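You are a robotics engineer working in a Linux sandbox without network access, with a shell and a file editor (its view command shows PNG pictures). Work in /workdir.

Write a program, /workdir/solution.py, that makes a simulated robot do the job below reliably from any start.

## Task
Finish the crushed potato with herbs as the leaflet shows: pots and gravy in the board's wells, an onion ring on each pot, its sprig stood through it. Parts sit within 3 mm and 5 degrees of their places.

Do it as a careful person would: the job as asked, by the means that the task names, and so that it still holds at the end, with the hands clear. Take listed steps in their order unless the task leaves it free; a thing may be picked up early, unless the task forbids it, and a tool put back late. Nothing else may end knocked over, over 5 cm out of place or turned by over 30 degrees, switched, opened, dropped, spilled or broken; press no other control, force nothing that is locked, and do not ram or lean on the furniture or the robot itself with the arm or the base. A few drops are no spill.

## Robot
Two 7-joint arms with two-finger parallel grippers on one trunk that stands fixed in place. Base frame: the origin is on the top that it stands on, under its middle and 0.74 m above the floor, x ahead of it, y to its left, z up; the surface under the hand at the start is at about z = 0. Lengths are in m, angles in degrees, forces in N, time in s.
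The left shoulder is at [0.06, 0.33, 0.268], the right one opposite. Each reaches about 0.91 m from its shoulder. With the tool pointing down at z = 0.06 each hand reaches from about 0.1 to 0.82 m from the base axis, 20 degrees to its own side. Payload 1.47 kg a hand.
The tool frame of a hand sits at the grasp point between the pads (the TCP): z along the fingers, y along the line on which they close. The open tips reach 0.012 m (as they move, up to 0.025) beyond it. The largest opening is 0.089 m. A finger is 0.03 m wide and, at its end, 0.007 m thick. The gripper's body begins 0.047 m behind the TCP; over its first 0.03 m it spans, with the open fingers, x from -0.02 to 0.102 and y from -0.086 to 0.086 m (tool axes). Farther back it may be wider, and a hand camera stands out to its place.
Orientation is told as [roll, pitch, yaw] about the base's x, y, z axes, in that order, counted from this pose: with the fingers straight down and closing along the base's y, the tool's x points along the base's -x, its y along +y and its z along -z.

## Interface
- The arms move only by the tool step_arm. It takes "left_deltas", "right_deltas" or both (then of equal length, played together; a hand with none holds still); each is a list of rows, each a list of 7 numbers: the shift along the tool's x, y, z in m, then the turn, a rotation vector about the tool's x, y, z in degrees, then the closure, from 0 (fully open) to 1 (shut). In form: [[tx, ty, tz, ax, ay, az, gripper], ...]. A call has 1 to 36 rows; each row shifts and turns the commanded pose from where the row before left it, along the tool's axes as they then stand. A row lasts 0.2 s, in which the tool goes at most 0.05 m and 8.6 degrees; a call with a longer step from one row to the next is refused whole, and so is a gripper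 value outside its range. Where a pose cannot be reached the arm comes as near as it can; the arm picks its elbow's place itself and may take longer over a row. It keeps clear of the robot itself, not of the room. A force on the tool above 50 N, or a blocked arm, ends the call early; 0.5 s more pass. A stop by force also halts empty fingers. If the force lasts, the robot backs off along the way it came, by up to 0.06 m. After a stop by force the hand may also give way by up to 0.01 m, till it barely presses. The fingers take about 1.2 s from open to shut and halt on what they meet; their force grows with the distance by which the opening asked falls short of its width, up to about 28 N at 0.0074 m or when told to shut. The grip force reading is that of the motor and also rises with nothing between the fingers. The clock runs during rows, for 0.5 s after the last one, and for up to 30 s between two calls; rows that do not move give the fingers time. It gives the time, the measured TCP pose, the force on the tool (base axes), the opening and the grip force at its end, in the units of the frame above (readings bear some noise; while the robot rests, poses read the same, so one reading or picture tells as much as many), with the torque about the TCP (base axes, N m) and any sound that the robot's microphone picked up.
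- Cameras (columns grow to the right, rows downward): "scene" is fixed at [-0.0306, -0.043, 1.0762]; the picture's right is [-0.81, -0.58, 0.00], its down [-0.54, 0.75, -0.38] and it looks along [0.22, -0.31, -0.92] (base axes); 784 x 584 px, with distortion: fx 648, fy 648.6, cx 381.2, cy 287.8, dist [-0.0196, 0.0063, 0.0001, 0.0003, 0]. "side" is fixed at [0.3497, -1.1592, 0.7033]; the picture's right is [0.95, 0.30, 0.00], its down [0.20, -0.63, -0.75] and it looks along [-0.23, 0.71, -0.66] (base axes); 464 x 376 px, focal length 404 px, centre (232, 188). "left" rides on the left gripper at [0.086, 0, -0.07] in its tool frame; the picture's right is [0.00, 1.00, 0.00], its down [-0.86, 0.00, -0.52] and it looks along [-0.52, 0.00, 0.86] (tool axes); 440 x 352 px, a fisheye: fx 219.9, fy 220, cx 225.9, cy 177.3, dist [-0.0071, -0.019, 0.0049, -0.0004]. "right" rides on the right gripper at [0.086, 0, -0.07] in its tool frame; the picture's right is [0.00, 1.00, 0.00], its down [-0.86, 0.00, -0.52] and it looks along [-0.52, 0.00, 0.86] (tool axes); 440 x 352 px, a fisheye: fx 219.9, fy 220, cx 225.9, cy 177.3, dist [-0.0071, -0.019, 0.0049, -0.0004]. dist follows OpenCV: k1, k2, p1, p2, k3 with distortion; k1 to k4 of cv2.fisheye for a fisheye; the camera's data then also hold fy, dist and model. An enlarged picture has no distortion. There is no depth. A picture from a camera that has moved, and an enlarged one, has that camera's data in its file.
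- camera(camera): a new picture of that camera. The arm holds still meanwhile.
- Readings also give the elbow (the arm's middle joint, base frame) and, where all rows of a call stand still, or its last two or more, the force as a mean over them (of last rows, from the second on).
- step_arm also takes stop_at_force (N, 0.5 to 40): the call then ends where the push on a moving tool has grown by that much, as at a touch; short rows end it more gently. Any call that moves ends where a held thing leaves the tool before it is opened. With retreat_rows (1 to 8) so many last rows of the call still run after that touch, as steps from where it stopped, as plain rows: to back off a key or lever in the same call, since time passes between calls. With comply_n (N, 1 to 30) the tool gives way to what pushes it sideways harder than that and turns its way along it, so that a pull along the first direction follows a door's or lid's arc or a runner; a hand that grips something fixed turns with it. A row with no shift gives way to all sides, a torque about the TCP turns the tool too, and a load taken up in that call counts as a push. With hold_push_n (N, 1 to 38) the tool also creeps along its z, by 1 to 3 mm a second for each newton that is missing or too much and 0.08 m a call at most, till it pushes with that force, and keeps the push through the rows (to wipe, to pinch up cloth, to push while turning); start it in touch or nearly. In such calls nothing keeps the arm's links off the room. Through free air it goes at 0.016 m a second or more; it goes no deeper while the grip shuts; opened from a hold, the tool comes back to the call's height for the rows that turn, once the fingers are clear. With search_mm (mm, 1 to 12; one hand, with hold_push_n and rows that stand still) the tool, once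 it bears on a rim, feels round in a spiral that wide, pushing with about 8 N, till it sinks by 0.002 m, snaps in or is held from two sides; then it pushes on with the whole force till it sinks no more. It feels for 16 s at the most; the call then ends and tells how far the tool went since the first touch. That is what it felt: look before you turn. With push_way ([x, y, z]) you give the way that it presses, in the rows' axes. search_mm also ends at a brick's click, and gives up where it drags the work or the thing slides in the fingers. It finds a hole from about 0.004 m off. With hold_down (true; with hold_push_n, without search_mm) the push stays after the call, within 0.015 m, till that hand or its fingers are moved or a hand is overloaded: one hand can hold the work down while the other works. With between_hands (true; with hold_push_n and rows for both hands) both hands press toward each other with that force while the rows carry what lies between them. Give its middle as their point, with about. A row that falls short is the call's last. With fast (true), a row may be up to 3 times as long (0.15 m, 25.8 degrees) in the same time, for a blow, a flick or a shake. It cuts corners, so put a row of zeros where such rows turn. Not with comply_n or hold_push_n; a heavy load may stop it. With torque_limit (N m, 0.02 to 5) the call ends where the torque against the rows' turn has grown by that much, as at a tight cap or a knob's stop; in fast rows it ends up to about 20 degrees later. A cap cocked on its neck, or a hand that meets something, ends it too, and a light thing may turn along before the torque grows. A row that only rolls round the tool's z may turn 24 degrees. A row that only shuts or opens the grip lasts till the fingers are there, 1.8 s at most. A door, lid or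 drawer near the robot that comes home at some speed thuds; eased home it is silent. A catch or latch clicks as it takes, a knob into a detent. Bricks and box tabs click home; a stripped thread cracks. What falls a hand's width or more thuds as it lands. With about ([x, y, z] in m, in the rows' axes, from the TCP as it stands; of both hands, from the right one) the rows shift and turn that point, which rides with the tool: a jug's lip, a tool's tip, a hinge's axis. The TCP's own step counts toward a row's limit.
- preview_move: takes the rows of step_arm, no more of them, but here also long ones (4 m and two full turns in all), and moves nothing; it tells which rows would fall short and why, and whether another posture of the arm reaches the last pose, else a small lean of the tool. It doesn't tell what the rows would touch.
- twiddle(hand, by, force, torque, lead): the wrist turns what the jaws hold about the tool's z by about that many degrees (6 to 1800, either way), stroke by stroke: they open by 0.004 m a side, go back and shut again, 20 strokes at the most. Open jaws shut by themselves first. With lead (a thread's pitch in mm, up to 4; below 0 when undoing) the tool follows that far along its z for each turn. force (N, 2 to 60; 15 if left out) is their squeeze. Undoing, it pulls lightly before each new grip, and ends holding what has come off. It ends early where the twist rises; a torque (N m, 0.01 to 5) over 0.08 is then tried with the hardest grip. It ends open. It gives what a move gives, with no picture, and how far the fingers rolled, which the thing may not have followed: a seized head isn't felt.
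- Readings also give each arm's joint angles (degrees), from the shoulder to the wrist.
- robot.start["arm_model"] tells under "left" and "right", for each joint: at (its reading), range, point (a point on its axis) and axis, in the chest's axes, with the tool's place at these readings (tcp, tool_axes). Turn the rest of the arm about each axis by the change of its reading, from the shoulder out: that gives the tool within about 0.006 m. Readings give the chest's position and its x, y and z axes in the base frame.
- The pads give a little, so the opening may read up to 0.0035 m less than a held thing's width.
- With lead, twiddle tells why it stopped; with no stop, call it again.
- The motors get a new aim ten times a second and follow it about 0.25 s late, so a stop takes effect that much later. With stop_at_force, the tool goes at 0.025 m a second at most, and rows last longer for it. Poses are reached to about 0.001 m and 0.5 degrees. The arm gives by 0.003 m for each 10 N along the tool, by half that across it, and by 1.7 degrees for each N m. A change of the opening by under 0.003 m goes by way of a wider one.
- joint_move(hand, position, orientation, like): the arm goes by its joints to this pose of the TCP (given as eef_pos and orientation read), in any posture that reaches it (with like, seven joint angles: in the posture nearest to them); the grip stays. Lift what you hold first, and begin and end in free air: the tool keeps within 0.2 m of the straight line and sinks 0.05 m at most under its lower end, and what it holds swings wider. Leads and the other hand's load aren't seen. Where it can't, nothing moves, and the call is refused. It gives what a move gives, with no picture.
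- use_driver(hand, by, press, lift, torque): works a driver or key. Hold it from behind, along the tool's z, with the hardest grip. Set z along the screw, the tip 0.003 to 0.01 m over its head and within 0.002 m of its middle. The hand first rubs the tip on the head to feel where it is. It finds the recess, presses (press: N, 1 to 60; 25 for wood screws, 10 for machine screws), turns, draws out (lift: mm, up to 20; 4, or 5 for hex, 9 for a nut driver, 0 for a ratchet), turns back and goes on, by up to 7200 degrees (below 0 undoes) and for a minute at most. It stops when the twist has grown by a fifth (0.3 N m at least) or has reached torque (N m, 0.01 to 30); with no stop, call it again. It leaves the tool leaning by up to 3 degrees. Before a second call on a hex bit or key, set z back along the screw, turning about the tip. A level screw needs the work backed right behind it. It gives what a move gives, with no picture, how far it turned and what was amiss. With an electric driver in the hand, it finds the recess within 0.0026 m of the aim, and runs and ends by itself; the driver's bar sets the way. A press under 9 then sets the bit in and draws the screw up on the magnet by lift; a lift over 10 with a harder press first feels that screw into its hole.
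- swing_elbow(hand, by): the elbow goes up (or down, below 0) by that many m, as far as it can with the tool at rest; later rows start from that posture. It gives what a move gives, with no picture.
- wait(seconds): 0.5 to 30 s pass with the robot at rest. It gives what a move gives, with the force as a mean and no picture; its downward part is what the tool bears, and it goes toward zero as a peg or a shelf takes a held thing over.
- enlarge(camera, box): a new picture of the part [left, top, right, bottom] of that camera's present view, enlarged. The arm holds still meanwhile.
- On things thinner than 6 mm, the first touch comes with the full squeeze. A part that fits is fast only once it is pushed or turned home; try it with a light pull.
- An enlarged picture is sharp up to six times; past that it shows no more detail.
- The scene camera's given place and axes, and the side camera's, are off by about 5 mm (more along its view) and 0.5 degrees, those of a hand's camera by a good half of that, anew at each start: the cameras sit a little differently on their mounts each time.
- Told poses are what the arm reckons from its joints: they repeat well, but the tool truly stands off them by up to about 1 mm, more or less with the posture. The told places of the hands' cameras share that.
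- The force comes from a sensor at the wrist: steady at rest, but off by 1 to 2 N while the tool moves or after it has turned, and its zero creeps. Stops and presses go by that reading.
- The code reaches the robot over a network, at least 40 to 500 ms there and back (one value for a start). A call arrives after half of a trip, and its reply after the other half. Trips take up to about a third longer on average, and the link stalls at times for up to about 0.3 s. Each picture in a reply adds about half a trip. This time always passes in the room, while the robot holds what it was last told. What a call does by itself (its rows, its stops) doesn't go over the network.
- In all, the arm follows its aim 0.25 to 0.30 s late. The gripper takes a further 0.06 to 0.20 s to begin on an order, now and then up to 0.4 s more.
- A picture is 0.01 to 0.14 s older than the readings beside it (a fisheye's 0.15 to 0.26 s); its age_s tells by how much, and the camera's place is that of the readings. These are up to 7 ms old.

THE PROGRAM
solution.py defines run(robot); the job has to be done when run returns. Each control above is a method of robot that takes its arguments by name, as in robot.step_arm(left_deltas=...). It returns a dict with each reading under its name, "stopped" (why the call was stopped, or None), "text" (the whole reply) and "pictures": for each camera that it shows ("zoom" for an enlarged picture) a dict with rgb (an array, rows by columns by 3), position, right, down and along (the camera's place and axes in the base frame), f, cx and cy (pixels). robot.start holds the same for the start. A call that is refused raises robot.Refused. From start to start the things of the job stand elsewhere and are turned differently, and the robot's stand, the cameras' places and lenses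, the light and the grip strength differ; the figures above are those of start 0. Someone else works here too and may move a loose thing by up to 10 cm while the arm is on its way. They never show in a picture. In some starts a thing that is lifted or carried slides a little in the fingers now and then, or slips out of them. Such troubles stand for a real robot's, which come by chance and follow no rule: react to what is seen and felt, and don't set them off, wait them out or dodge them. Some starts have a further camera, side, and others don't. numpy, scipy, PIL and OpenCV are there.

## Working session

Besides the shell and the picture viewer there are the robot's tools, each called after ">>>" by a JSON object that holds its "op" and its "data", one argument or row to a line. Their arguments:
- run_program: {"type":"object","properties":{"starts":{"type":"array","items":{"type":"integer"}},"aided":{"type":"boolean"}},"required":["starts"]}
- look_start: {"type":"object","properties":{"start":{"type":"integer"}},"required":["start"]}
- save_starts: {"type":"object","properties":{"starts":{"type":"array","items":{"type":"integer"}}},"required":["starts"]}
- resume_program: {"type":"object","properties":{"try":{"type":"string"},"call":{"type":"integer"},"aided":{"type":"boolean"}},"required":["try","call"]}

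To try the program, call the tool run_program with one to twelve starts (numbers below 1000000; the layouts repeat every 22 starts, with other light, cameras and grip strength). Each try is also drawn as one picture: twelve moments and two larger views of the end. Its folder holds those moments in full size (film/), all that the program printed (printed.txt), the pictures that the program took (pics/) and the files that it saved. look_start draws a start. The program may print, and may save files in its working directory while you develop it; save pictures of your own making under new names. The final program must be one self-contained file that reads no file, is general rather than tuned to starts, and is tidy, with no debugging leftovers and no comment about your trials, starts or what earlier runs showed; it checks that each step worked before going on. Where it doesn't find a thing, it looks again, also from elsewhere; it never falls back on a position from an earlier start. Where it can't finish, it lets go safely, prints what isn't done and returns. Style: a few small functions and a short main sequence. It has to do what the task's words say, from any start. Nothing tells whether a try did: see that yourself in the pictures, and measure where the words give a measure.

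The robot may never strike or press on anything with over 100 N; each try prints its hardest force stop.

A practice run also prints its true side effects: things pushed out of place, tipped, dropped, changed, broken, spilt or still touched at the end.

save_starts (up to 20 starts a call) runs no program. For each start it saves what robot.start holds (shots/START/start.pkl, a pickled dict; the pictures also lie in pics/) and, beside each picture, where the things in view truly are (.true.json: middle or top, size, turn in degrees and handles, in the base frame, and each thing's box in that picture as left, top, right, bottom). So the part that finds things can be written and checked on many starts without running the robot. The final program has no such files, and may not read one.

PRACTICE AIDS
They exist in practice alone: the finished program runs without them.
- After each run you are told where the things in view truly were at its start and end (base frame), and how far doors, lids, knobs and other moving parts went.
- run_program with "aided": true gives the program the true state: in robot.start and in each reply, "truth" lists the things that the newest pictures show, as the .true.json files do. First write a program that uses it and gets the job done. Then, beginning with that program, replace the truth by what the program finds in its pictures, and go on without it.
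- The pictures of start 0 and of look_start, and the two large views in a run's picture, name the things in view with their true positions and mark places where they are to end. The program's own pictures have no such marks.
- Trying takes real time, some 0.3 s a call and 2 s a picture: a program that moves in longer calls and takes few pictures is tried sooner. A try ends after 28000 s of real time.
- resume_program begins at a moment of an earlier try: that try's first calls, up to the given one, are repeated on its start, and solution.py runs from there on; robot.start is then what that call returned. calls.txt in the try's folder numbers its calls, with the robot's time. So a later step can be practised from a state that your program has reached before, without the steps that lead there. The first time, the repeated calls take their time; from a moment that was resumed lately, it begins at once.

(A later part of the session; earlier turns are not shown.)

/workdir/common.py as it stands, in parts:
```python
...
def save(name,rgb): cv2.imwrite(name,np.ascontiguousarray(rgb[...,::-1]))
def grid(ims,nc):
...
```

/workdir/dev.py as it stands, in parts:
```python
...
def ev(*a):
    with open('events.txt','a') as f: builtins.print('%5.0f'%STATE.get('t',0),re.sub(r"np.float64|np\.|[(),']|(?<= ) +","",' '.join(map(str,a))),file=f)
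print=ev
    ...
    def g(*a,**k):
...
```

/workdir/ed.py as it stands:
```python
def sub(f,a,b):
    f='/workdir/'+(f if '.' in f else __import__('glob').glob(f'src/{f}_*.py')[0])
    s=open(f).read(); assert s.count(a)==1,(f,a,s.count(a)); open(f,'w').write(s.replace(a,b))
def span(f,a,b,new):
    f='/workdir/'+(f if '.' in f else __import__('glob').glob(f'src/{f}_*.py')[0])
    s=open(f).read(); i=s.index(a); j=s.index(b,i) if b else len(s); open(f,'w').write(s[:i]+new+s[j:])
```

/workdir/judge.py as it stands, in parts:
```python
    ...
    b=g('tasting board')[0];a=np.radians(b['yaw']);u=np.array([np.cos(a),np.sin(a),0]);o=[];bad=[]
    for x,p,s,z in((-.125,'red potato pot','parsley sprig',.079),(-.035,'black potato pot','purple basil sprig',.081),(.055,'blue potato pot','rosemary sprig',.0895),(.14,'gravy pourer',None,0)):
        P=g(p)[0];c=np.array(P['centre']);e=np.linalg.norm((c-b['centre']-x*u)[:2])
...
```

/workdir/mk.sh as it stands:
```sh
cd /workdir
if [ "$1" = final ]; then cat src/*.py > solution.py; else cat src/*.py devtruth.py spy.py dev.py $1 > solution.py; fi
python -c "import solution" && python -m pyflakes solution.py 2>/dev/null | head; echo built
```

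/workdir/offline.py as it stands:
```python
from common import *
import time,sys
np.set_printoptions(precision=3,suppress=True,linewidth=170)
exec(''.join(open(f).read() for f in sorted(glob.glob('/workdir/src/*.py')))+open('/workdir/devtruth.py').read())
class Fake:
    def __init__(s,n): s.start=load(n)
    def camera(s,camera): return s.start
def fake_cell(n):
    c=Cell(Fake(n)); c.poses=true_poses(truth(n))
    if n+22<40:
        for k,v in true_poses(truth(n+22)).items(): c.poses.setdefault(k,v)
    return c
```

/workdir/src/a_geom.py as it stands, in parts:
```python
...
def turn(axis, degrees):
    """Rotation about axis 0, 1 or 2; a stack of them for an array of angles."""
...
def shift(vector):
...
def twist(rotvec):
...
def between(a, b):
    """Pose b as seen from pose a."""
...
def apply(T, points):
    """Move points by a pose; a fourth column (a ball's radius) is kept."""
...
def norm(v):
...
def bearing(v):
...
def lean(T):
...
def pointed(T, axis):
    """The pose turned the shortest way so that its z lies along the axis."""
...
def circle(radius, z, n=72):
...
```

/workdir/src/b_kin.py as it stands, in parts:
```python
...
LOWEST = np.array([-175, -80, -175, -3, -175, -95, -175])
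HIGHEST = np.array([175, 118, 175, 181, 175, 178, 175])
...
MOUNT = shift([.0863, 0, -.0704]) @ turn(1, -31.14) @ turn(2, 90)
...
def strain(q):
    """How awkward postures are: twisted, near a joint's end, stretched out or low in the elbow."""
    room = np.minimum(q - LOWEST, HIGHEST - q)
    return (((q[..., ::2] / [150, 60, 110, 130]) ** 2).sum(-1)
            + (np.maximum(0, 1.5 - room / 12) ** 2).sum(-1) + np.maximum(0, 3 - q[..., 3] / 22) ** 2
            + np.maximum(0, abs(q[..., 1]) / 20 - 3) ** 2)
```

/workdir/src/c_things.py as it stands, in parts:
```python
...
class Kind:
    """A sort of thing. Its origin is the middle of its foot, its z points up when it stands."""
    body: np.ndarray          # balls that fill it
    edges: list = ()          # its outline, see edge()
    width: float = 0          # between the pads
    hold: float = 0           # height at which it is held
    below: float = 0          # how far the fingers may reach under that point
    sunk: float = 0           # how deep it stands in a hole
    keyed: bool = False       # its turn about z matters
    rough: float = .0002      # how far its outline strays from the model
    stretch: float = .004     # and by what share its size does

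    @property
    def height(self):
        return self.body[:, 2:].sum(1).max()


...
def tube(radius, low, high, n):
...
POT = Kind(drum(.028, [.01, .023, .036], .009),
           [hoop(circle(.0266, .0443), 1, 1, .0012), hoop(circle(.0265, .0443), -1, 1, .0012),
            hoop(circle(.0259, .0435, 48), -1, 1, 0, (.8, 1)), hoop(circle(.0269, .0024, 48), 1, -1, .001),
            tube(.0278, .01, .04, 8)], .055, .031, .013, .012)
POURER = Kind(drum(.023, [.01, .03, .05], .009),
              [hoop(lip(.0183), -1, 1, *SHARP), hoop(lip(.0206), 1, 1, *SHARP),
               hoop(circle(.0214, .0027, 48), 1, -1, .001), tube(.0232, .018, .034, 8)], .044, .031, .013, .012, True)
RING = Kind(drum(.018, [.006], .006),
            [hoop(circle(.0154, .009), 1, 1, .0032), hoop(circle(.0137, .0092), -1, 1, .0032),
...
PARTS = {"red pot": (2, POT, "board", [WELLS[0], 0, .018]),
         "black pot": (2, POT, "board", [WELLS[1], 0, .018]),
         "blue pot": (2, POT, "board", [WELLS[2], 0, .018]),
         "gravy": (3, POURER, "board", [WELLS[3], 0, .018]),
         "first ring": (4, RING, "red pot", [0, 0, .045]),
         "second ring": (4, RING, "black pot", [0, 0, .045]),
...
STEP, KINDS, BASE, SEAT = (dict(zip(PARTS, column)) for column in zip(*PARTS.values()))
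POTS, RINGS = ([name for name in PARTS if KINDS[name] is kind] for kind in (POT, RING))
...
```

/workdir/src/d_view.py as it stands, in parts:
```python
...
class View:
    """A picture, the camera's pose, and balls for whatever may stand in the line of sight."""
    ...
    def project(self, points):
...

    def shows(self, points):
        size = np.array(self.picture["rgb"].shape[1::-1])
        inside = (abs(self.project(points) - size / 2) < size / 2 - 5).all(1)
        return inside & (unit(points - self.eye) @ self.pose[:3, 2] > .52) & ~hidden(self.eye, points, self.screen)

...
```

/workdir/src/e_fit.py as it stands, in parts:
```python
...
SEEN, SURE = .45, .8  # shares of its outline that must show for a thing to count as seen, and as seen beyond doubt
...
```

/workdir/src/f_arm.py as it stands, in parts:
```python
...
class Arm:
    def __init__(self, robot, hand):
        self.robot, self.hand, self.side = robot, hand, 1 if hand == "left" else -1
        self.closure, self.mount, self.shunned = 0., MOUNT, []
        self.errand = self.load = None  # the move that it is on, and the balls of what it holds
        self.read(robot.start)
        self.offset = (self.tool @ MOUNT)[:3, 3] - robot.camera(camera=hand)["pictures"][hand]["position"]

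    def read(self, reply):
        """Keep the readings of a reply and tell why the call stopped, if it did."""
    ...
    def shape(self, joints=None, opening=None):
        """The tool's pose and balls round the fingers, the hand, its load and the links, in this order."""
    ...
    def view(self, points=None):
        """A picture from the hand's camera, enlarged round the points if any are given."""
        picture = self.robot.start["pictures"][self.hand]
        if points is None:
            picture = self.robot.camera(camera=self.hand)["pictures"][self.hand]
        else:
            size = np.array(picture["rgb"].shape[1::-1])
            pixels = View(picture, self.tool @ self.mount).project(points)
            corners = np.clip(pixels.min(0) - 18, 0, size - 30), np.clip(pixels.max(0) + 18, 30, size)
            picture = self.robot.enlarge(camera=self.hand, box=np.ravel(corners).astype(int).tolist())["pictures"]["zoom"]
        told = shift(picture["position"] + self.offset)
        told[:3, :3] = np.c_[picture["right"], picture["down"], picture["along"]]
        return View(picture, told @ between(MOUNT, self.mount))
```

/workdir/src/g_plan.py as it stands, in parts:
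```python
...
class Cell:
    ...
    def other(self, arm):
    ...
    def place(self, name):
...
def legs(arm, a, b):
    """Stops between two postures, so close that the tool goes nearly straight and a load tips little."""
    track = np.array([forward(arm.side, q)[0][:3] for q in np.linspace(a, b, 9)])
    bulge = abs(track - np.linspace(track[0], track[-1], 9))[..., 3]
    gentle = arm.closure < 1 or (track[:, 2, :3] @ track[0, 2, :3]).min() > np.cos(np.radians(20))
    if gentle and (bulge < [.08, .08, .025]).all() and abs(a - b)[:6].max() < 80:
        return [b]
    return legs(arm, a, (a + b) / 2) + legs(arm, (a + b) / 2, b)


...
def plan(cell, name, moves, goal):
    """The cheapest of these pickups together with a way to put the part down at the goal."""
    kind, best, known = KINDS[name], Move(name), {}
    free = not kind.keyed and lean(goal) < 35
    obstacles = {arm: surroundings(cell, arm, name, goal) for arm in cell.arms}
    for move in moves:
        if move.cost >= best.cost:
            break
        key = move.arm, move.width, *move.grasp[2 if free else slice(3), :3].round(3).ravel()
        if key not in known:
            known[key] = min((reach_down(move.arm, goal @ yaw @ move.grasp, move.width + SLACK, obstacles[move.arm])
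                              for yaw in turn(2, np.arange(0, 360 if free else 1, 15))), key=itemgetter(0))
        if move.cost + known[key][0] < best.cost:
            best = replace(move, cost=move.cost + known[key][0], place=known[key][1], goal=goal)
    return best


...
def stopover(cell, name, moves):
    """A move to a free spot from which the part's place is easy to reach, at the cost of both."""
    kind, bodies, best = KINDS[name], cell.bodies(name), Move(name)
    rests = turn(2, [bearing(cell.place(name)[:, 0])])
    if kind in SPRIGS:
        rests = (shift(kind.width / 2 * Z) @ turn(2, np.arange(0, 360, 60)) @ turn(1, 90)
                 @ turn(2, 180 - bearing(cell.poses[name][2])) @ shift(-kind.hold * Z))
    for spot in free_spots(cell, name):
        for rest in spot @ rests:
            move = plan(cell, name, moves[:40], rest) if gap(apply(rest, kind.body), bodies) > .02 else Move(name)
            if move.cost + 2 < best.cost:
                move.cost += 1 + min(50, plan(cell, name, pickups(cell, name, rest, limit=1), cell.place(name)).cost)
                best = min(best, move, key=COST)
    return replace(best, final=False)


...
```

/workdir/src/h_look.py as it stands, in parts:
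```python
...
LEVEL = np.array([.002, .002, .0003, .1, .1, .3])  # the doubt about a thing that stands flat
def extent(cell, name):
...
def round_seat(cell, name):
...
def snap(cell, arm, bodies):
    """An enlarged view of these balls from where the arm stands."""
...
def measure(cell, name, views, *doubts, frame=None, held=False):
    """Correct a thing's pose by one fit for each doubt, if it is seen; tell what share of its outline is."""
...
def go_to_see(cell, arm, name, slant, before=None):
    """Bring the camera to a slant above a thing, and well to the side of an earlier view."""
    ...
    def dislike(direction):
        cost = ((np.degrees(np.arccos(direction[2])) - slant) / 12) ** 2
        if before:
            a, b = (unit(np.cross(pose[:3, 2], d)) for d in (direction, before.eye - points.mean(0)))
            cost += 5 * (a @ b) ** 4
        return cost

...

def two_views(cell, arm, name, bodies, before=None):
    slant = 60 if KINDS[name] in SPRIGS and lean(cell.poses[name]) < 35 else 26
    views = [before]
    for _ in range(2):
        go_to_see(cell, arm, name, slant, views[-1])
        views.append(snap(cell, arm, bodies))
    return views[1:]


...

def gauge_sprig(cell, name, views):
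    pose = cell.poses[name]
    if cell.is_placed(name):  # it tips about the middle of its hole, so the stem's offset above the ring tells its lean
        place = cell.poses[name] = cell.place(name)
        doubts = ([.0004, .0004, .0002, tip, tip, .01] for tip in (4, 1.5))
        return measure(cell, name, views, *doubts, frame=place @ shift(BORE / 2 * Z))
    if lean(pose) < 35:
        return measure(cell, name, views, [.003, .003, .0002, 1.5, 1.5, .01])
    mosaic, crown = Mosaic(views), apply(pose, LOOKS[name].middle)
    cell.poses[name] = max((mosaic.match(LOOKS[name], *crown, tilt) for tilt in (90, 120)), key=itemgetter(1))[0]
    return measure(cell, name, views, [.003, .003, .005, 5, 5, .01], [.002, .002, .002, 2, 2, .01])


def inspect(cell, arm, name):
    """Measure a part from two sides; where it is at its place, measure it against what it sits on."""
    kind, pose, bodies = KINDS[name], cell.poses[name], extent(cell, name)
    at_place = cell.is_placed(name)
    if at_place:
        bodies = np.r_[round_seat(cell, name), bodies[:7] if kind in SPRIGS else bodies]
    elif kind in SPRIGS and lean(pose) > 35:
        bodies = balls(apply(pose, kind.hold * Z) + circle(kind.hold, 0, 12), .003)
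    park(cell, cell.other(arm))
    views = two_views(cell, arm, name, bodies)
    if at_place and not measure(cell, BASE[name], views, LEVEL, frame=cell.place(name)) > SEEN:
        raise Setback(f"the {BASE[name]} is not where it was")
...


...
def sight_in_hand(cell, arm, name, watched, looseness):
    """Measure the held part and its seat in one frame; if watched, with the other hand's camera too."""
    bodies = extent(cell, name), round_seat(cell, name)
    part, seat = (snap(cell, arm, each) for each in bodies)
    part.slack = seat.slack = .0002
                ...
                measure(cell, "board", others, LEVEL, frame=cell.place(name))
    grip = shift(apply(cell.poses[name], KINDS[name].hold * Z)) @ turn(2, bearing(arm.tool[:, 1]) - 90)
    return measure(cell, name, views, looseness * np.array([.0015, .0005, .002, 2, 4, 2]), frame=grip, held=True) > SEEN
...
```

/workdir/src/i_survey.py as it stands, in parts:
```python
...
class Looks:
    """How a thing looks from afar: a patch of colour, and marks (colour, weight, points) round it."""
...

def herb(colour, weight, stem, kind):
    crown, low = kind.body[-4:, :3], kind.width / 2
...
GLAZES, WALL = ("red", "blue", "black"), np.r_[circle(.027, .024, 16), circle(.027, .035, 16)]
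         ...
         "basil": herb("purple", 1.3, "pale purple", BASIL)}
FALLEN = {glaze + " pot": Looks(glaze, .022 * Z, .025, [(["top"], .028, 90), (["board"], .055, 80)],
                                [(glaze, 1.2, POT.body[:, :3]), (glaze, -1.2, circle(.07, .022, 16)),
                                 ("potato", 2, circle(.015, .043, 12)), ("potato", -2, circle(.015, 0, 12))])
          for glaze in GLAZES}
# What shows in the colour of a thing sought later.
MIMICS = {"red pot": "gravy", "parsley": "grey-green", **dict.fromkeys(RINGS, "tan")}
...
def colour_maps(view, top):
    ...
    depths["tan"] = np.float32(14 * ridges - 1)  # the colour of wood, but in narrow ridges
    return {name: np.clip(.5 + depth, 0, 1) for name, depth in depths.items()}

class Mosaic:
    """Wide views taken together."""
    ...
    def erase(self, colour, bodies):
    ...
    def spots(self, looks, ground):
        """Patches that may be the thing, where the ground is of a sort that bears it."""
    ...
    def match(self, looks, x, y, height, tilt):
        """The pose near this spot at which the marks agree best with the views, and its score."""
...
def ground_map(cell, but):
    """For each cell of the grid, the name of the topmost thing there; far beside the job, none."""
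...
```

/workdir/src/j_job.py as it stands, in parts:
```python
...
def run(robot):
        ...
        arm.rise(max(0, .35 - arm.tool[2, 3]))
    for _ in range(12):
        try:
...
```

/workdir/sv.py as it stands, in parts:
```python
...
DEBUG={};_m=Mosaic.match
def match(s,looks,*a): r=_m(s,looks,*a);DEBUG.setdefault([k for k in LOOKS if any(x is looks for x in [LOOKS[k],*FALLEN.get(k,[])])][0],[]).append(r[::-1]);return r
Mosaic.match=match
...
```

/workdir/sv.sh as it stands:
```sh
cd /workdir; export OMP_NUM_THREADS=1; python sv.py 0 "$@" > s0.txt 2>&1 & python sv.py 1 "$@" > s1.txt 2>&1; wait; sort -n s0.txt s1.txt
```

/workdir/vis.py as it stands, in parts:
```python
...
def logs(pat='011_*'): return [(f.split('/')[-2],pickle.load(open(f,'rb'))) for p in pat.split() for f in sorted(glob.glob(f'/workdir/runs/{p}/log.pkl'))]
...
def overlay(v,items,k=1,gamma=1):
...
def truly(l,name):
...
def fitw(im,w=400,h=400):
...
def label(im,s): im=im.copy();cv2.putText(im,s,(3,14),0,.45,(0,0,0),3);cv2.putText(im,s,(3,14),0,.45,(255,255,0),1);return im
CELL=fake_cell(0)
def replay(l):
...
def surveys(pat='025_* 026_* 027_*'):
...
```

```bash
cd /workdir && cat > e1.py <<'E'
from ed import *
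sub('d','''    def shows(self, points):''','''    def like(self, other):
        """This view with the shift that was found for another picture from the same spot."""
        self.slip, self.slack = other.slip * self.picture["f"] / other.picture["f"], other.slack
        return self

    def shows(self, points):''')
sub('b','''    """How awkward postures are: twisted, near a joint's end, stretched out or low in the elbow."""
    room = np.minimum(q - LOWEST, HIGHEST - q)
    return (((q[..., ::2] / [150, 60, 110, 130]) ** 2).sum(-1)
            + (np.maximum(0, 1.5 - room / 12) ** 2).sum(-1) + np.maximum(0, 3 - q[..., 3] / 22) ** 2
            + np.maximum(0, abs(q[..., 1]) / 20 - 3) ** 2)''','''    """How awkward postures are: twisted, near a joint's end, low in the elbow, stretched out or folded up."""
    room, dip, bend = np.minimum(q - LOWEST, HIGHEST - q), abs(q[..., 1:2]), q[..., 3:4]
    excess = np.concatenate([1.5 - room / 12, dip / 20 - 3, 3 - bend / 22, bend / 5 - 33], -1)
    return ((q[..., ::2] / [150, 60, 110, 130]) ** 2).sum(-1) + (np.maximum(0, excess) ** 2).sum(-1)''')
sub('g','''    """Stops between two postures, so close that the tool goes nearly straight and a load tips little."""''','''    """Stops between two postures, so close that the tool goes nearly straight and a vessel travels gently."""''')
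sub('g','''    gentle = arm.closure < 1 or (track[:, 2, :3] @ track[0, 2, :3]).min() > np.cos(np.radians(20))
''','''    gentle = not arm.errand or ((track[:, 2, :3] @ track[0, 2, :3]).min() > np.cos(np.radians(20))
                                and norm((track[-1] - track[0])[:, 3]) < KINDS[arm.errand.name].stride)
''')
sub('c','''    rough: float = .0002 ''','''    stride: float = 1         # how far it is carried in one go
    rough: float = .0002 ''')
sub('c','''            tube(.0278, .01, .04, 8)], .055, .031, .013, .012)''','''            tube(.0278, .01, .04, 8)], .055, .031, .013, .012, stride=.12)''')
sub('c','''tube(.0232, .018, .034, 8)], .044, .031, .013, .012, True)''','''tube(.0232, .018, .034, 8)],
              .044, .031, .013, .012, keyed=True, stride=.12)''')
sub('h','''            cost += 5 * (a @ b) ** 4''','''            cost += 2.5 * (a @ b) ** 4 / (1.1 - (a @ b) ** 2)''')
span('h','def two_views','def gauge_sprig','''def two_views(cell, arm, name, subjects, before=None):
    """For each set of balls, enlarged views from two sides of a part."""
    upright = lean(cell.poses[name]) < 35
    slant, shots = (60 if upright else 26) if KINDS[name] in SPRIGS else (26 if upright else 45), []
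    for _ in range(2):
        go_to_see(cell, arm, name, slant, shots[0][0] if shots else before)
        shots.append([snap(cell, arm, bodies) for bodies in subjects])
    return zip(*shots)


def guesses(kind, pose):
    """A round part as last known, then turned, higher, lower and tipped; if it lies, facing every way."""
    if lean(pose) > 60:
        middle = shift(apply(pose, kind.height / 2 * Z))
        return middle @ turn(2, np.arange(0, 360, 20)) @ between(middle, pose)
    tipped = [twist(tilt * way) for tilt in (16, 32) for way in circle(1, 0, tilt // 3)]
    changes = [*turn(2, [0, 120, 240] if kind.keyed else [0]), shift(.012 * Z), shift(-.012 * Z), *tipped]
    return pose @ shift(kind.height * Z) @ changes @ shift(-kind.height * Z)


def gauge_round(cell, name, views):
    kind, most, best = KINDS[name], 0, cell.poses[name]
    doubts = [.004, .004, .002, 7, 7, .01], [.001, .001, .001, 1, 1, 100 if kind.keyed else .01]
    for guess in guesses(kind, best):
        if most < SURE or lean(guess) > 60:
            cell.poses[name] = guess
            share = measure(cell, name, [copy(view) for view in views], *doubts)
            if share > most + .04:
                most, best = share, cell.poses[name]
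    cell.poses[name] = shift(-best[2, 3] * (best[2, 3] < .0025) * Z) @ pointed(best, Z) if lean(best) < 4 else best
    return most


''')
sub('h','''    views = two_views(cell, arm, name, bodies)''','''    views, = two_views(cell, arm, name, [bodies])''')
span('h','    bodies = extent(cell, name), round_seat','    grip = shift','''    subjects = extent(cell, name), round_seat(cell, name)
    part, seat = (snap(cell, arm, bodies) for bodies in subjects)
    part.slack = seat.slack = .0002
    views = [part] if measure(cell, BASE[name], [seat], LEVEL, frame=cell.place(name)) > SEEN else []
    if watched or not views:
        with suppress(Setback):
            parts, seats = two_views(cell, cell.other(arm), name, subjects, part)
            if measure(cell, BASE[name], seats, LEVEL / (10 if views else 1), frame=cell.place(name)) > SEEN:
                views += map(View.like, parts, seats)
                measure(cell, "board", seats, LEVEL, frame=cell.place(name))
''')
span('i','FALLEN = {','# What shows in','''FALLEN = {**{glaze + " pot": barrel(glaze, "potato", POT, POT.body[:, :3]) for glaze in GLAZES},
          "gravy": barrel("cream", "gravy", POURER, POURER.body[:, :3] * [.5, .5, 1])}
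''')
sub('i','''def herb(colour''','''def barrel(colour, filling, kind, wall):
    """A vessel on its side."""
    middle, r = kind.height / 2, kind.width / 2
    return Looks(colour, middle * Z, .025, [(["top"], r, 90), (["board"], r + .027, 80)],
                 [(colour, 1.2, wall), (colour, -1.2, circle(.07, middle, 16)),
                  (filling, 2, circle(r / 2, kind.height - .002, 12)), (filling, -2, circle(r / 2, 0, 12))])


def herb(colour''')
sub('i','''    return {name: np.clip(.5''','''    depths["cream"] = np.minimum(depths["paper"], 100 * (g - b + .12 * g - .3 * (r - g)) - 1.4)  # bright and yellowish
    return {name: np.clip(.5''')
E
python e1.py; sed -i "s/\[LOOKS\[k\],\*FALLEN.get(k,\[\])\]/[LOOKS[k],FALLEN.get(k)]/" sv.py; bash sv.sh '035_start104 034_start9[78]' '104.1 104.2 104.3 104.5 98.4 98.5 98.6 97.1 97.2 97.3'; grep -n -E "lean (8|9|7)[0-9] " runs/034_start97/events.txt | grep pot | cut -c1-150
```

```text
97.1 blue pot 71/71 47,0|parsley 122/122 25,39
97.2 parsley 96/96 27,41
97.3 parsley 121/121 35,41|rosemary 94/94 168,91 (leaflet z14)|basil 97/53 7,11
98.4 gravy 107/75 16,10 (board z48)
98.5 gravy 104/76 19,6 (board z48)
98.6 gravy 119/85 9,9 (leaflet z20)
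104.1 gravy 84/84 234,16 (board z57)
104.2 gravy 97/97 173,0 (blue pot z49)
104.3 gravy 97/97 64,8
104.5 gravy 84/84 65,6
27:  273 inspect left blue pot at [0.113 0.26 0.027] lean 90 | err [-0. 0.3 -1.1] tilt 90.0 share 0.12 cpu 18
```

```bash
cd /workdir && cat > t1.py <<'E'
exec(open('vis.py').read())
ims=[]
for n,s in surveys('035_start104 034_start98'):
    t=[t for t in s['truth'] if t['name']=='gravy pourer'][0]
    if n not in ('104.1','104.3','98.4','98.6'): continue
    c=np.array(t['centre']);vs=replay(s);m=Mosaic(vs);CELL.poses={k:T for k,T in CELL.poses.items() if k in POTS or k not in PARTS}
    for o in MIMICS.keys()&CELL.poses: m.erase(MIMICS[o],extent(CELL,o))
    lk=FALLEN['gravy'];print(n,c)
    for sp in sorted(m.spots(lk,ground_map(CELL,'gravy')))[-7:][::-1]:
        T,sc=m.match(lk,*sp[1:]);print('  ',np.round(sp,2),'%.2f'%sc,(1e3*(apply(T,.03*Z)-c)).round(),round(bearing(T[:3,2])),[round(w*m.share(k,apply(T,p)).mean(),2) for k,w,p in lk.marks])
    i=np.argsort([norm(v.eye-c) for v in vs])
    for j in i[:2]: ims.append((np.stack([m.maps[j]['gravy'],m.maps[j]['cream'],vs[j].picture['rgb'][...,2]/255],2)*255).astype('u1'))
save('o.png',grid(ims,4))
E
python t1.py | sed 's/np.float64//g'
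```

```text
104.1 [ 0.467 -0.169  0.023]
   [ 0.29  0.47 -0.16  0.02 90.  ] 0.81 [-6. -3. -1.] -128 [(0.91), (-0.25), (0.6), (-0.26)]
   [ 0.1   0.64 -0.34  0.02 90.  ] 0.49 [ 178. -154.   -1.] 118 [(0.4), (-0.11), (0.7), (-0.31)]
   [ 0.08  0.14 -0.61  0.02 90.  ] 0.30 [-329. -439.   -1.] 5 [(0.45), (-0.01), (0.05), (-0.01)]
   [ 0.05  0.56  0.17  0.02 90.  ] 0.78 [ 82. 322.  -1.] -63 [(0.3), (-0.14), (1.0), (-0.2)]
   [ 0.02  0.38  0.02  0.05 80.  ] 0.39 [-111.  180.   26.] 56 [(0.01), (-0.02), (0.58), (-0.0)]
   [ 0.02  0.25 -0.15  0.05 80.  ] 0.87 [-212.   -4.   26.] -18 [(0.04), (-0.01), (1.13), (-0.12)]
   [ 0.02  0.28 -0.3   0.05 80.  ] 0.67 [-190. -134.   26.] -174 [(0.08), (-0.01), (0.97), (-0.22)]
104.3 [ 0.467 -0.169  0.023]
   [ 0.31  0.47 -0.16  0.02 90.  ] 0.97 [ 8. 10. -1.] 16 [(0.95), (-0.19), (0.66), (-0.25)]
   [ 0.08  0.14 -0.61  0.02 90.  ] 0.30 [-332. -439.   -1.] 5 [(0.48), (-0.01), (0.02), (-0.0)]
   [ 0.08  0.64 -0.34  0.02 90.  ] 0.56 [ 173. -158.   -1.] 158 [(0.29), (-0.06), (0.82), (-0.33)]
   [ 0.06  0.56  0.17  0.02 90.  ] 0.58 [ 75. 317.  -1.] -79 [(0.3), (-0.1), (0.86), (-0.31)]
   [ 0.02  0.25 -0.13  0.05 80.  ] 0.27 [-208.   55.   26.] 123 [(0.05), (-0.0), (0.42), (-0.02)]
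   [ 0.01  0.37  0.02  0.05 80.  ] 0.59 [-111.  179.   26.] 87 [(0.0), (-0.04), (0.82), (-0.03)]
   [ 0.01  0.25 -0.22  0.05 80.  ] 0.89 [-208.  -47.   26.] 29 [(0.05), (-0.01), (1.09), (-0.06)]
98.4 [0.165 0.183 0.023]
   [ 0.26  0.16  0.18  0.02 90.  ] 1.07 [ 2. -2. -1.] -6 [(0.83), (-0.13), (0.62), (-0.04)]
   [ 0.17  0.64 -0.12  0.02 90.  ] 0.44 [ 466. -301.   -1.] 40 [(0.55), (-0.2), (0.53), (-0.26)]
   [ 0.14  0.64 -0.06  0.02 90.  ] 0.65 [ 474. -260.   -1.] 66 [(0.52), (-0.36), (0.91), (-0.25)]
   [ 0.09  0.59  0.31  0.02 90.  ] 0.61 [416. 124.  -1.] -99 [(0.32), (-0.21), (0.86), (-0.19)]
   [ 0.02  0.38  0.26  0.05 80.  ] 0.76 [198.  81.  26.] 5 [(0.05), (-0.01), (1.02), (-0.11)]
   [ 0.01  0.28  0.03  0.05 80.  ] 0.36 [ 134. -163.   26.] 144 [(0.04), (-0.02), (0.49), (-0.0)]
   [ 0.01  0.28 -0.05  0.05 80.  ] 0.42 [ 132. -226.   26.] -116 [(0.02), (-0.01), (0.59), (-0.0)]
98.6 [0.165 0.183 0.023]
   [ 0.27  0.16  0.18  0.02 90.  ] 1.19 [ 3.  5. -1.] -2 [(0.8), (-0.11), (0.73), (-0.02)]
   [ 0.19  0.64 -0.09  0.02 90.  ] 0.50 [ 489. -274.   -1.] -37 [(0.26), (-0.3), (1.0), (-0.28)]
   [ 0.1   0.64 -0.22  0.02 90.  ] 0.85 [ 489. -397.   -1.] 151 [(0.4), (-0.2), (0.92), (-0.08)]
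   [ 0.08  0.59 -0.21  0.02 90.  ] 0.72 [ 442. -392.   -1.] 14 [(0.44), (-0.24), (0.93), (-0.22)]
   [ 0.02  0.27  0.04  0.05 80.  ] 0.46 [  86. -151.   26.] -13 [(0.06), (-0.04), (0.67), (-0.04)]
   [ 0.02  0.35  0.28  0.05 80.  ] 0.53 [199.  89.  26.] 3 [(0.05), (-0.0), (0.76), (-0.1)]
   [ 0.02  0.27  0.12  0.05 80.  ] 0.72 [115. -42.  26.] 21 [(0.05), (-0.05), (1.0), (-0.1)]
```

View /workdir/o.png

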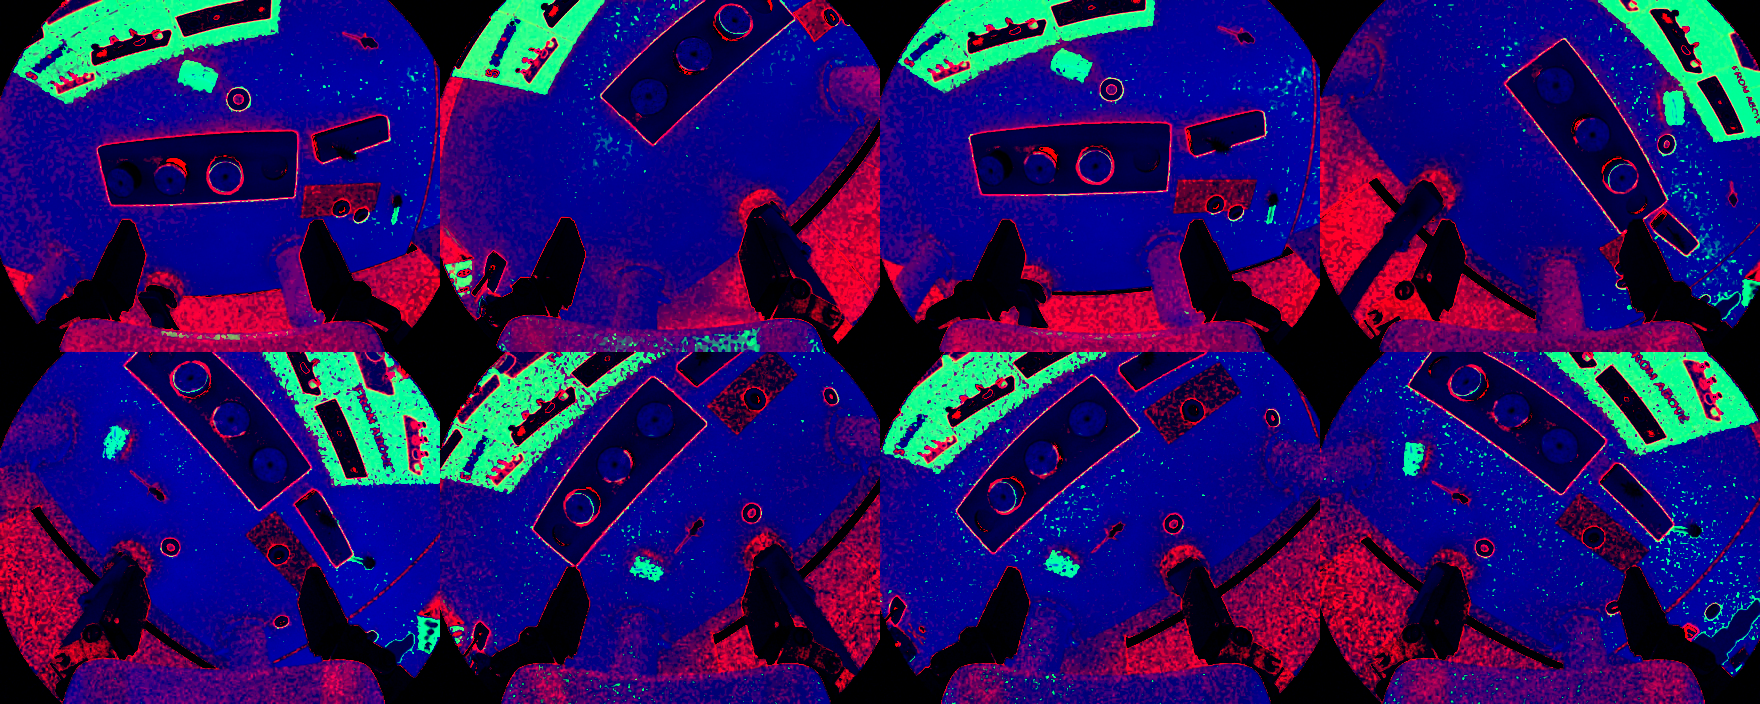

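```bash
cd /workdir && cat > e1.py <<'E'
from ed import *
span('i','def barrel','def herb','''def barrel(colour, weight, kind, wall, *marks):
    """A vessel on its side."""
    middle, r = kind.height / 2, kind.width / 2
    return Looks(colour, middle * Z, .025, [(["top"], r, 90), (["board"], r + .027, 80)],
                 [(colour, weight, wall), (colour, -weight, circle(.07, middle, 16)), *marks])


''')
span('i','FALLEN = {','# What shows in','''ENDS = ("potato", 2, circle(.015, .043, 12)), ("potato", -2, circle(.015, 0, 12))
FALLEN = {glaze + " pot": barrel(glaze, 1.2, POT, POT.body[:, :3], *ENDS) for glaze in GLAZES}
FALLEN["gravy"] = barrel("cream", 1.7, POURER, POURER.body[:, :3])
''')
span('i','    depths["cream"]','    return {name: np.clip','''    depths["cream"] = np.minimum(depths["paper"], 100 * (g - b) + 12 * g - 70 * abs(r - g + .01) - .8)  # lit china
''')
E
python e1.py; python t1.py | sed 's/np.float64//g' | awk '/^[0-9]/{c=0} c++<4'
```

```text
104.1 [ 0.467 -0.169  0.023]
   [ 0.25  0.47 -0.17  0.02 90.  ] 0.69 [-1.  3. -1.] 47 [(1.09), (-0.24)]
   [ 0.1   0.64 -0.34  0.02 90.  ] 0.28 [ 187. -171.   -1.] 65 [(0.53), (-0.06)]
   [ 0.08  0.14 -0.61  0.02 90.  ] 0.28 [-332. -433.   -1.] 3 [(0.46), (-0.01)]
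104.3 [ 0.467 -0.169  0.023]
   [ 0.28  0.47 -0.16  0.02 90.  ] 0.73 [ 0. -1. -1.] -138 [(1.18), (-0.25)]
   [ 0.08  0.14 -0.6   0.02 90.  ] 0.25 [-324. -440.   -1.] 24 [(0.42), (-0.0)]
   [ 0.08  0.64 -0.34  0.02 90.  ] 0.28 [ 186. -160.   -1.] 85 [(0.52), (-0.05)]
98.4 [0.165 0.183 0.023]
   [ 0.24  0.16  0.18  0.02 90.  ] 0.81 [-6.  3. -1.] 18 [(1.07), (-0.1)]
   [ 0.16  0.64 -0.12  0.02 90.  ] 0.38 [ 468. -293.   -1.] -126 [(0.74), (-0.18)]
   [ 0.13  0.64 -0.06  0.02 90.  ] 0.38 [ 462. -243.   -1.] 153 [(0.78), (-0.23)]
98.6 [0.165 0.183 0.023]
   [ 0.25  0.16  0.18  0.02 90.  ] 0.79 [-5.  1. -1.] -106 [(1.0), (-0.06)]
   [ 0.19  0.64 -0.09  0.02 90.  ] 0.38 [ 457. -264.   -1.] 128 [(0.77), (-0.24)]
   [ 0.1   0.64 -0.22  0.02 90.  ] 0.33 [ 494. -421.   -1.] -175 [(0.66), (-0.14)]
```

```bash
cd /workdir && cat > e1.py <<'E'
from ed import *
sub('f','''        self.offset = (self.tool @ MOUNT)[:3, 3] - robot.camera(camera=hand)["pictures"][hand]["position"]
''','''        self.lens = robot.camera(camera=hand)["pictures"][hand]
        self.offset = (self.tool @ MOUNT)[:3, 3] - self.lens["position"]
''')
span('f','''        picture = self.robot.start["pictures"]''','        told = shift','''        if points is None:
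            picture = self.robot.camera(camera=self.hand)["pictures"][self.hand]
        else:
            size = np.array(self.lens["rgb"].shape[1::-1])
            pixels = View(self.lens, self.tool @ self.mount).project(points)
            box = np.r_[np.clip(pixels.min(0) - 18, 0, size - 30), np.clip(pixels.max(0) + 18, 30, size)]
            picture = self.robot.enlarge(camera=self.hand, box=box.astype(int).tolist())["pictures"]["zoom"]
''')
sub('g','''    free = not kind.keyed and lean(goal) < 35
''','''    free = not kind.keyed and min(lean(goal), lean(cell.poses[name])) < 35
''')
span('g','''    rests = turn(2, [bearing(cell.place''','''    for spot in free_spots''','''    rests, upright = turn(2, [bearing(cell.place(name)[:, 0])]), lean(cell.poses[name]) < 35
    if kind in SPRIGS:  # it is laid flat; taken upright, it leaves the fingers jutting out beneath
        rests = (shift((.027 if upright else kind.width / 2) * Z) @ turn(2, np.arange(0, 360, 60)) @ turn(1, 90)
                 @ turn(2, 180 - bearing(cell.poses[name][2])) @ shift(-kind.hold * Z))
        moves = [move for move in moves if not upright or lean(move.grasp) < 145]
''')
sub('j','range(12):','range(16):')
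E
python e1.py; bash mk.sh; grep -n -m3 -E " 11[34][0-9]\.[0-9] s" runs/035_start108/calls.txt
```

```text
built
590:590 1132.0 s joint_move
591:591 1134.1 s joint_move
592:592 1134.2 s enlarge
```

>>> {"op": "resume_program", "data": {
  "try": "035_start104",
  "call": 132,
  "aided": true
}}

```text
start 104: the program ran to its end; ended at 1473 s after 548 calls; force stops 0; side effects: none; picture: runs/036_start104/film.png
truly, at the start (base frame, m): tasting board middle [0.309, -0.139, 0.015], turned -93.0 degrees; red potato pot middle [0.317, 0.16, 0.023], turned -97.0 degrees; onion ring middle [0.187, -0.43, 0.012], turned 21.0 degrees; parsley sprig middle [0.153, -0.607, 0.017], turned 95.0 degrees; black potato pot middle [0.406, 0.1, 0.023], turned -133.0 degrees; onion ring middle [0.421, -0.228, 0.006], turned 81.0 degrees; purple basil sprig middle [0.536, -0.474, 0.016], turned -9.0 degrees; blue potato pot middle [0.109, -0.003, 0.023], turned -106.0 degrees; onion ring middle [0.157, -0.491, 0.011], turned -113.0 degrees; rosemary sprig middle [0.33, -0.389, 0.058], turned -77.0 degrees; gravy pourer middle [0.462, 0.261, 0.03], turned 29.0 degrees; leaflet middle [0.599, -0.088, 0.133], turned -82.0 degrees; sea salt box middle [0.127, -0.935, 0.009], turned -84.0 degrees; gravy stock box middle [0.227, -0.925, 0.009], turned -84.0 degrees; garnish slate middle [0.202, -0.441, 0.003], turned -95.0 degrees
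truly, at the end (base frame, m): tasting board middle [0.309, -0.139, 0.015], turned -93.0 degrees; red potato pot middle [0.317, -0.013, 0.041], turned -111.0 degrees; onion ring middle [0.317, -0.012, 0.069], turned 105.0 degrees; parsley sprig middle [0.319, -0.015, 0.079], turned -47.0 degrees; black potato pot middle [0.311, -0.103, 0.041], turned -143.0 degrees; onion ring middle [0.311, -0.104, 0.069], turned 106.0 degrees; purple basil sprig middle [0.312, -0.105, 0.081], turned -63.0 degrees; blue potato pot middle [0.306, -0.193, 0.041], turned -50.0 degrees; onion ring middle [0.307, -0.193, 0.069], turned -99.0 degrees; rosemary sprig middle [0.305, -0.195, 0.09], turned 10.0 degrees; gravy pourer middle [0.302, -0.278, 0.048], turned -93.0 degrees; sea salt box middle [0.127, -0.935, 0.009], turned -84.0 degrees; steel cross middle [0.274, 0.775, 0.009], turned -82.0 degrees; gravy stock box middle [0.227, -0.925, 0.009], turned -84.0 degrees; skewer middle [0.404, 0.773, 0.081], turned -90.0 degrees; skewer middle [0.404, 0.733, 0.081], turned -90.0 degrees
```

```bash
cd /workdir && cut -c1-150 runs/036_start104/events.txt | grep -v -E "put cpu|ring" | head -90
```

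```text
  316 find_all []  [] cpu 29
  316 choose_move red pot right 0.4 True cpu 3
  351 inspect right red pot seat [0.1 0.3 0.2] lean 0.2 yaw -37.1 | err [ 0. -0.1 -0.4] tilt 0.0 share 0.84 cpu 4
  351 choose_move black pot right 0.4 True cpu 2
  361 inspect right black pot seat [ 0.6 -0.3 0.3] lean 0.2 yaw -57.1 | err [-0.3 0.2 -0.7] tilt 0.0 share 0.83 cpu 4
  361 choose_move blue pot right 0.4 True cpu 3
  373 inspect right blue pot seat [-0.6 0.7 0.8] lean 0.2 yaw 14.2 | err [-0.1 0.4 -0.5] tilt 0.0 share 0.82 cpu 4
  373 choose_move gravy None inf True cpu 2
  385  !! inspect the gravy is not where it was
  385 Setback: the gravy is not where it was
  458 find_all []  [] cpu 19
  458 choose_move gravy None inf True cpu 2
  487  !! inspect the gravy is not where it was
  487 Setback: the gravy is not where it was
  560 find_all []  [] cpu 17
  560 choose_move gravy None inf True cpu 1
  586  !! inspect the gravy is not where it was
  586 Setback: the gravy is not where it was
  658 find_all []  [] cpu 19
  658 choose_move gravy None inf True cpu 1
  687 inspect right gravy at [ 0.481 -0.143 0.022] lean 90 | err [-0.5 0.5 -0.9] tilt 90.0 share 0.07 cpu 30
  687 choose_move gravy left 7.2 False cpu 4
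  744 pick gravy 0.0439 cpu 2
  758 lower True 1.0 cpu 0
  769 inspect left gravy at [ 0.472 -0.371 0. ] lean 0 | err [ 0.6 0.2 -0.5] tilt 0.0 share 0.92 cpu 3
  769 choose_move gravy right 1.1 True cpu 1
  798 pick gravy 0.0446 cpu 2
  802 sight_in_hand True_ at [ 0.303 -0.278 0.087] lean 0 | err [0.5 0.6 0.4] tilt 1.0 share 0.85 cpu 1
  808 lower True 1.0 cpu 0
  817 inspect right gravy seat [-0.1 0.3 0.6] lean 0.2 yaw 0.5 | err [ 0.3 -0.4 -0.6] tilt 0.0 share 0.97 cpu 4
  848 sight_in_hand True_ at [ 0.316 -0.015 0.134] lean 1 | err [-0.3 0.7 -0.5] tilt 0.0 share 0.94 cpu 1
  856 lower True -0.6 cpu 0
  896 sight_in_hand True_ at [ 0.311 -0.104 0.134] lean 1 | err [-0.2 -0.2 -0.3] tilt 1.0 share 0.88 cpu 1
  903 lower True -0.1 cpu 0
  943 sight_in_hand True_ at [ 0.306 -0.193 0.133] lean 3 | err [-1.2 0.8 -1.6] tilt 3.0 share 0.97 cpu 1
  950 lower True 2.0 cpu 0
  958 choose_move basil right 3.3 True cpu 2
  970 inspect right basil at [ 0.544 -0.431 0.015] lean 90 | err [ 1. 0.1 -0.8] tilt 90.0 share 0.99 cpu 2
  970 choose_move basil right 3.4 True cpu 2
  989 pick basil 0.0328 cpu 0
 1018 sight_in_hand True_ at [ 0.311 -0.104 0.109] lean 1 | err [ 0.6 0.4 -0.2] tilt 1.0 share 0.98 cpu 4
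 1028 lower True -0.1 cpu 0
 1049 inspect right basil seat [-0.2 -0.3 0. ] lean 2.7 yaw -0.0 | err [-0.2 -0. -0. ] tilt 2.0 share 0.93 cpu 2
 1049 choose_move parsley right 3.8 True cpu 3
 1062 inspect right parsley at [ 0.113 -0.61 0.015] lean 90 | err [ 0.9 -0.1 -1.3] tilt 90.0 share 1.00 cpu 2
 1062 choose_move parsley right 4.0 True cpu 2
 1087 pick parsley 0.0349 cpu 1
 1096 REFUSED joint_move it found no way there; nothing moved {hand: right position: array[ 0.569 -0.546 0.156] orientation: array[-38.737 2.751 95.83
 1124 sight_in_hand True_ at [ 0.316 -0.014 0.109] lean 0 | err [-0.6 0.2 1.1] tilt 0.0 share 0.96 cpu 4
 1134 lower True 0.6 cpu 0
 1158 inspect right parsley seat [-0.4 -0.5 0. ] lean 4.0 yaw -0.1 | err [-0.3 0.1 0.1] tilt 3.0 share 0.71 cpu 2
 1158 choose_move rosemary right 0.2 True cpu 1
 1167 inspect right rosemary at [ 0.33 -0.388 0.006] lean 1 | err [ 0.6 0.2 -0.5] tilt 1.0 share 1.00 cpu 1
 1167 choose_move rosemary right 0.3 True cpu 1
 1182 pick rosemary 0.0227 cpu 0
 1202 sight_in_hand True_ at [ 0.308 -0.194 0.11 ] lean 1 | err [0.5 0.3 1.4] tilt 1.0 share 0.94 cpu 4
 1210 lower True 1.6 cpu 0
 1226 inspect right rosemary seat [-0.5 -0.1 0. ] lean 3.7 yaw -0.0 | err [-0. -0.4 -0.5] tilt 2.0 share 0.77 cpu 2
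 1226 choose_move rosemary left 0.5 True cpu 1
 1254 pick rosemary 0.0227 cpu 1
 1266 sight_in_hand True_ at [ 0.306 -0.194 0.109] lean 1 | err [-0.3 0.1 -0.1] tilt 1.0 share 0.85 cpu 4
 1275 lower True -0.3 cpu 0
 1293 inspect left rosemary seat [0.4 0.6 0. ] lean 4.6 yaw -0.1 | err [0.2 0.1 0.6] tilt 4.0 share 0.83 cpu 2
 1293 choose_move rosemary right 0.6 True cpu 2
 1319 pick rosemary 0.0227 cpu 1
 1335 sight_in_hand True_ at [ 0.306 -0.196 0.109] lean 0 | err [-0. 0.7 -0.5] tilt 0.0 share 0.99 cpu 3
 1344 lower True -0.4 cpu 0
 1361 inspect right rosemary seat [-0.4 0.3 0. ] lean 3.2 yaw 0.0 | err [-0.1 0.3 -0.3] tilt 2.0 share 0.85 cpu 2
 1372 inspect right red pot seat [-0.2 0.1 -0.3] lean 0.2 yaw 0.1 | err [-0.9 -0.1 -0.6] tilt 0.0 share 0.26 cpu 16
 1394 inspect right black pot seat [-0.3 0.3 0.1] lean 0.2 yaw 0.0 | err [ 0.5 0.3 -0.5] tilt 0.0 share 0.29 cpu 14
 1413 inspect right blue pot seat [-0.5 0.3 0.5] lean 0.2 yaw 0.1 | err [ 0.5 0.4 -0.4] tilt 0.0 share 0.88 cpu 2
 1420 inspect right gravy seat [0.1 0.5 0.6] lean 0.2 yaw 0.4 | err [ 0.6 -0.3 -0.7] tilt 0.0 share 0.96 cpu 2
 1454 inspect right basil seat [-0.3 -0.3 0. ] lean 3.5 yaw -0.1 | err [ 1.2 0.6 -0. ] tilt 2.0 share 0.95 cpu 2
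 1460 inspect right parsley seat [-0.4 -0.4 0. ] lean 3.7 yaw -0.1 | err [-0.9 0.3 -0.1] tilt 4.0 share 0.52 cpu 2
 1467 inspect right rosemary seat [-0.5 0.3 0. ] lean 3.2 yaw 0.0 | err [-0.7 0.3 -0.5] tilt 2.0 share 0.91 cpu 2
 1473 All parts sit in their places.
```

```bash
cd /workdir && cat > t1.py <<'E'
exec(open('vis.py').read())
(n,L),=logs('036_start104')
ims=[]
import itertools
for t,G in itertools.groupby([l for l in L if l['name']=='gravy' and l['t']<700],key=lambda l:l['t']):
    G=list(G);print(t,[int(100*l['share']) for l in G]);l=max(G,key=lambda l:l['share']);tr=truly(l,'gravy')
    print('  err',(1e3*(middle(l['after'],tr)-tr['centre'])).round(1),bearing(l['after'][:3,2]).round(),'start',(1e3*(middle(l['poses']['gravy'],tr)-tr['centre'])).round(1),[round(bearing(g['poses']['gravy'][:3,2])) for g in G][:3],lean(l['poses']['gravy']))
    for v in replay(l): ims.append(label(fitw(overlay(v,[(KINDS[l['name']],l['after'],(255,0,0))],1,1),440,440),f"{t} {l['share']:.2f}"))
save('o.png',grid(ims,4))
E
python t1.py
```

```text
385.4 [21, 23, 15, 7, 5, 9, 11, 4, 8, 17, 20, 11, 13, 12, 13, 10, 17, 10]
  err [-0.5 -2.2 -1. ] 63.0 start [-0.5 -2.2 -1. ] [42, 63, 82] 84.75
487.3 [11, 15, 6, 3, 8, 6, 4, 4, 7, 8, 16, 9, 13, 10, 8, 6, 8, 11]
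  err [-4.7 -1.  -1. ] -113.0 start [-4.7 -1.  -1. ] [48, 68, 88] 78.75
586.5 [17, 29, 17, 7, 6, 12, 16, 7, 8, 14, 22, 13, 14, 11, 12, 12, 16, 11]
  err [-1.2 -0.9 -1. ] 64.0 start [-1.2 -0.9 -1. ] [44, 64, 84] 84.75
687.1 [12, 20, 6, 3, 3, 19, 9, 5, 8, 22, 45, 9, 5, 12, 15, 8, 6, 7]
  err [-0.5  0.5 -0.9] -120.0 start [-1.8 -4.7 -1. ] [44, 64, 84] 93.0
```

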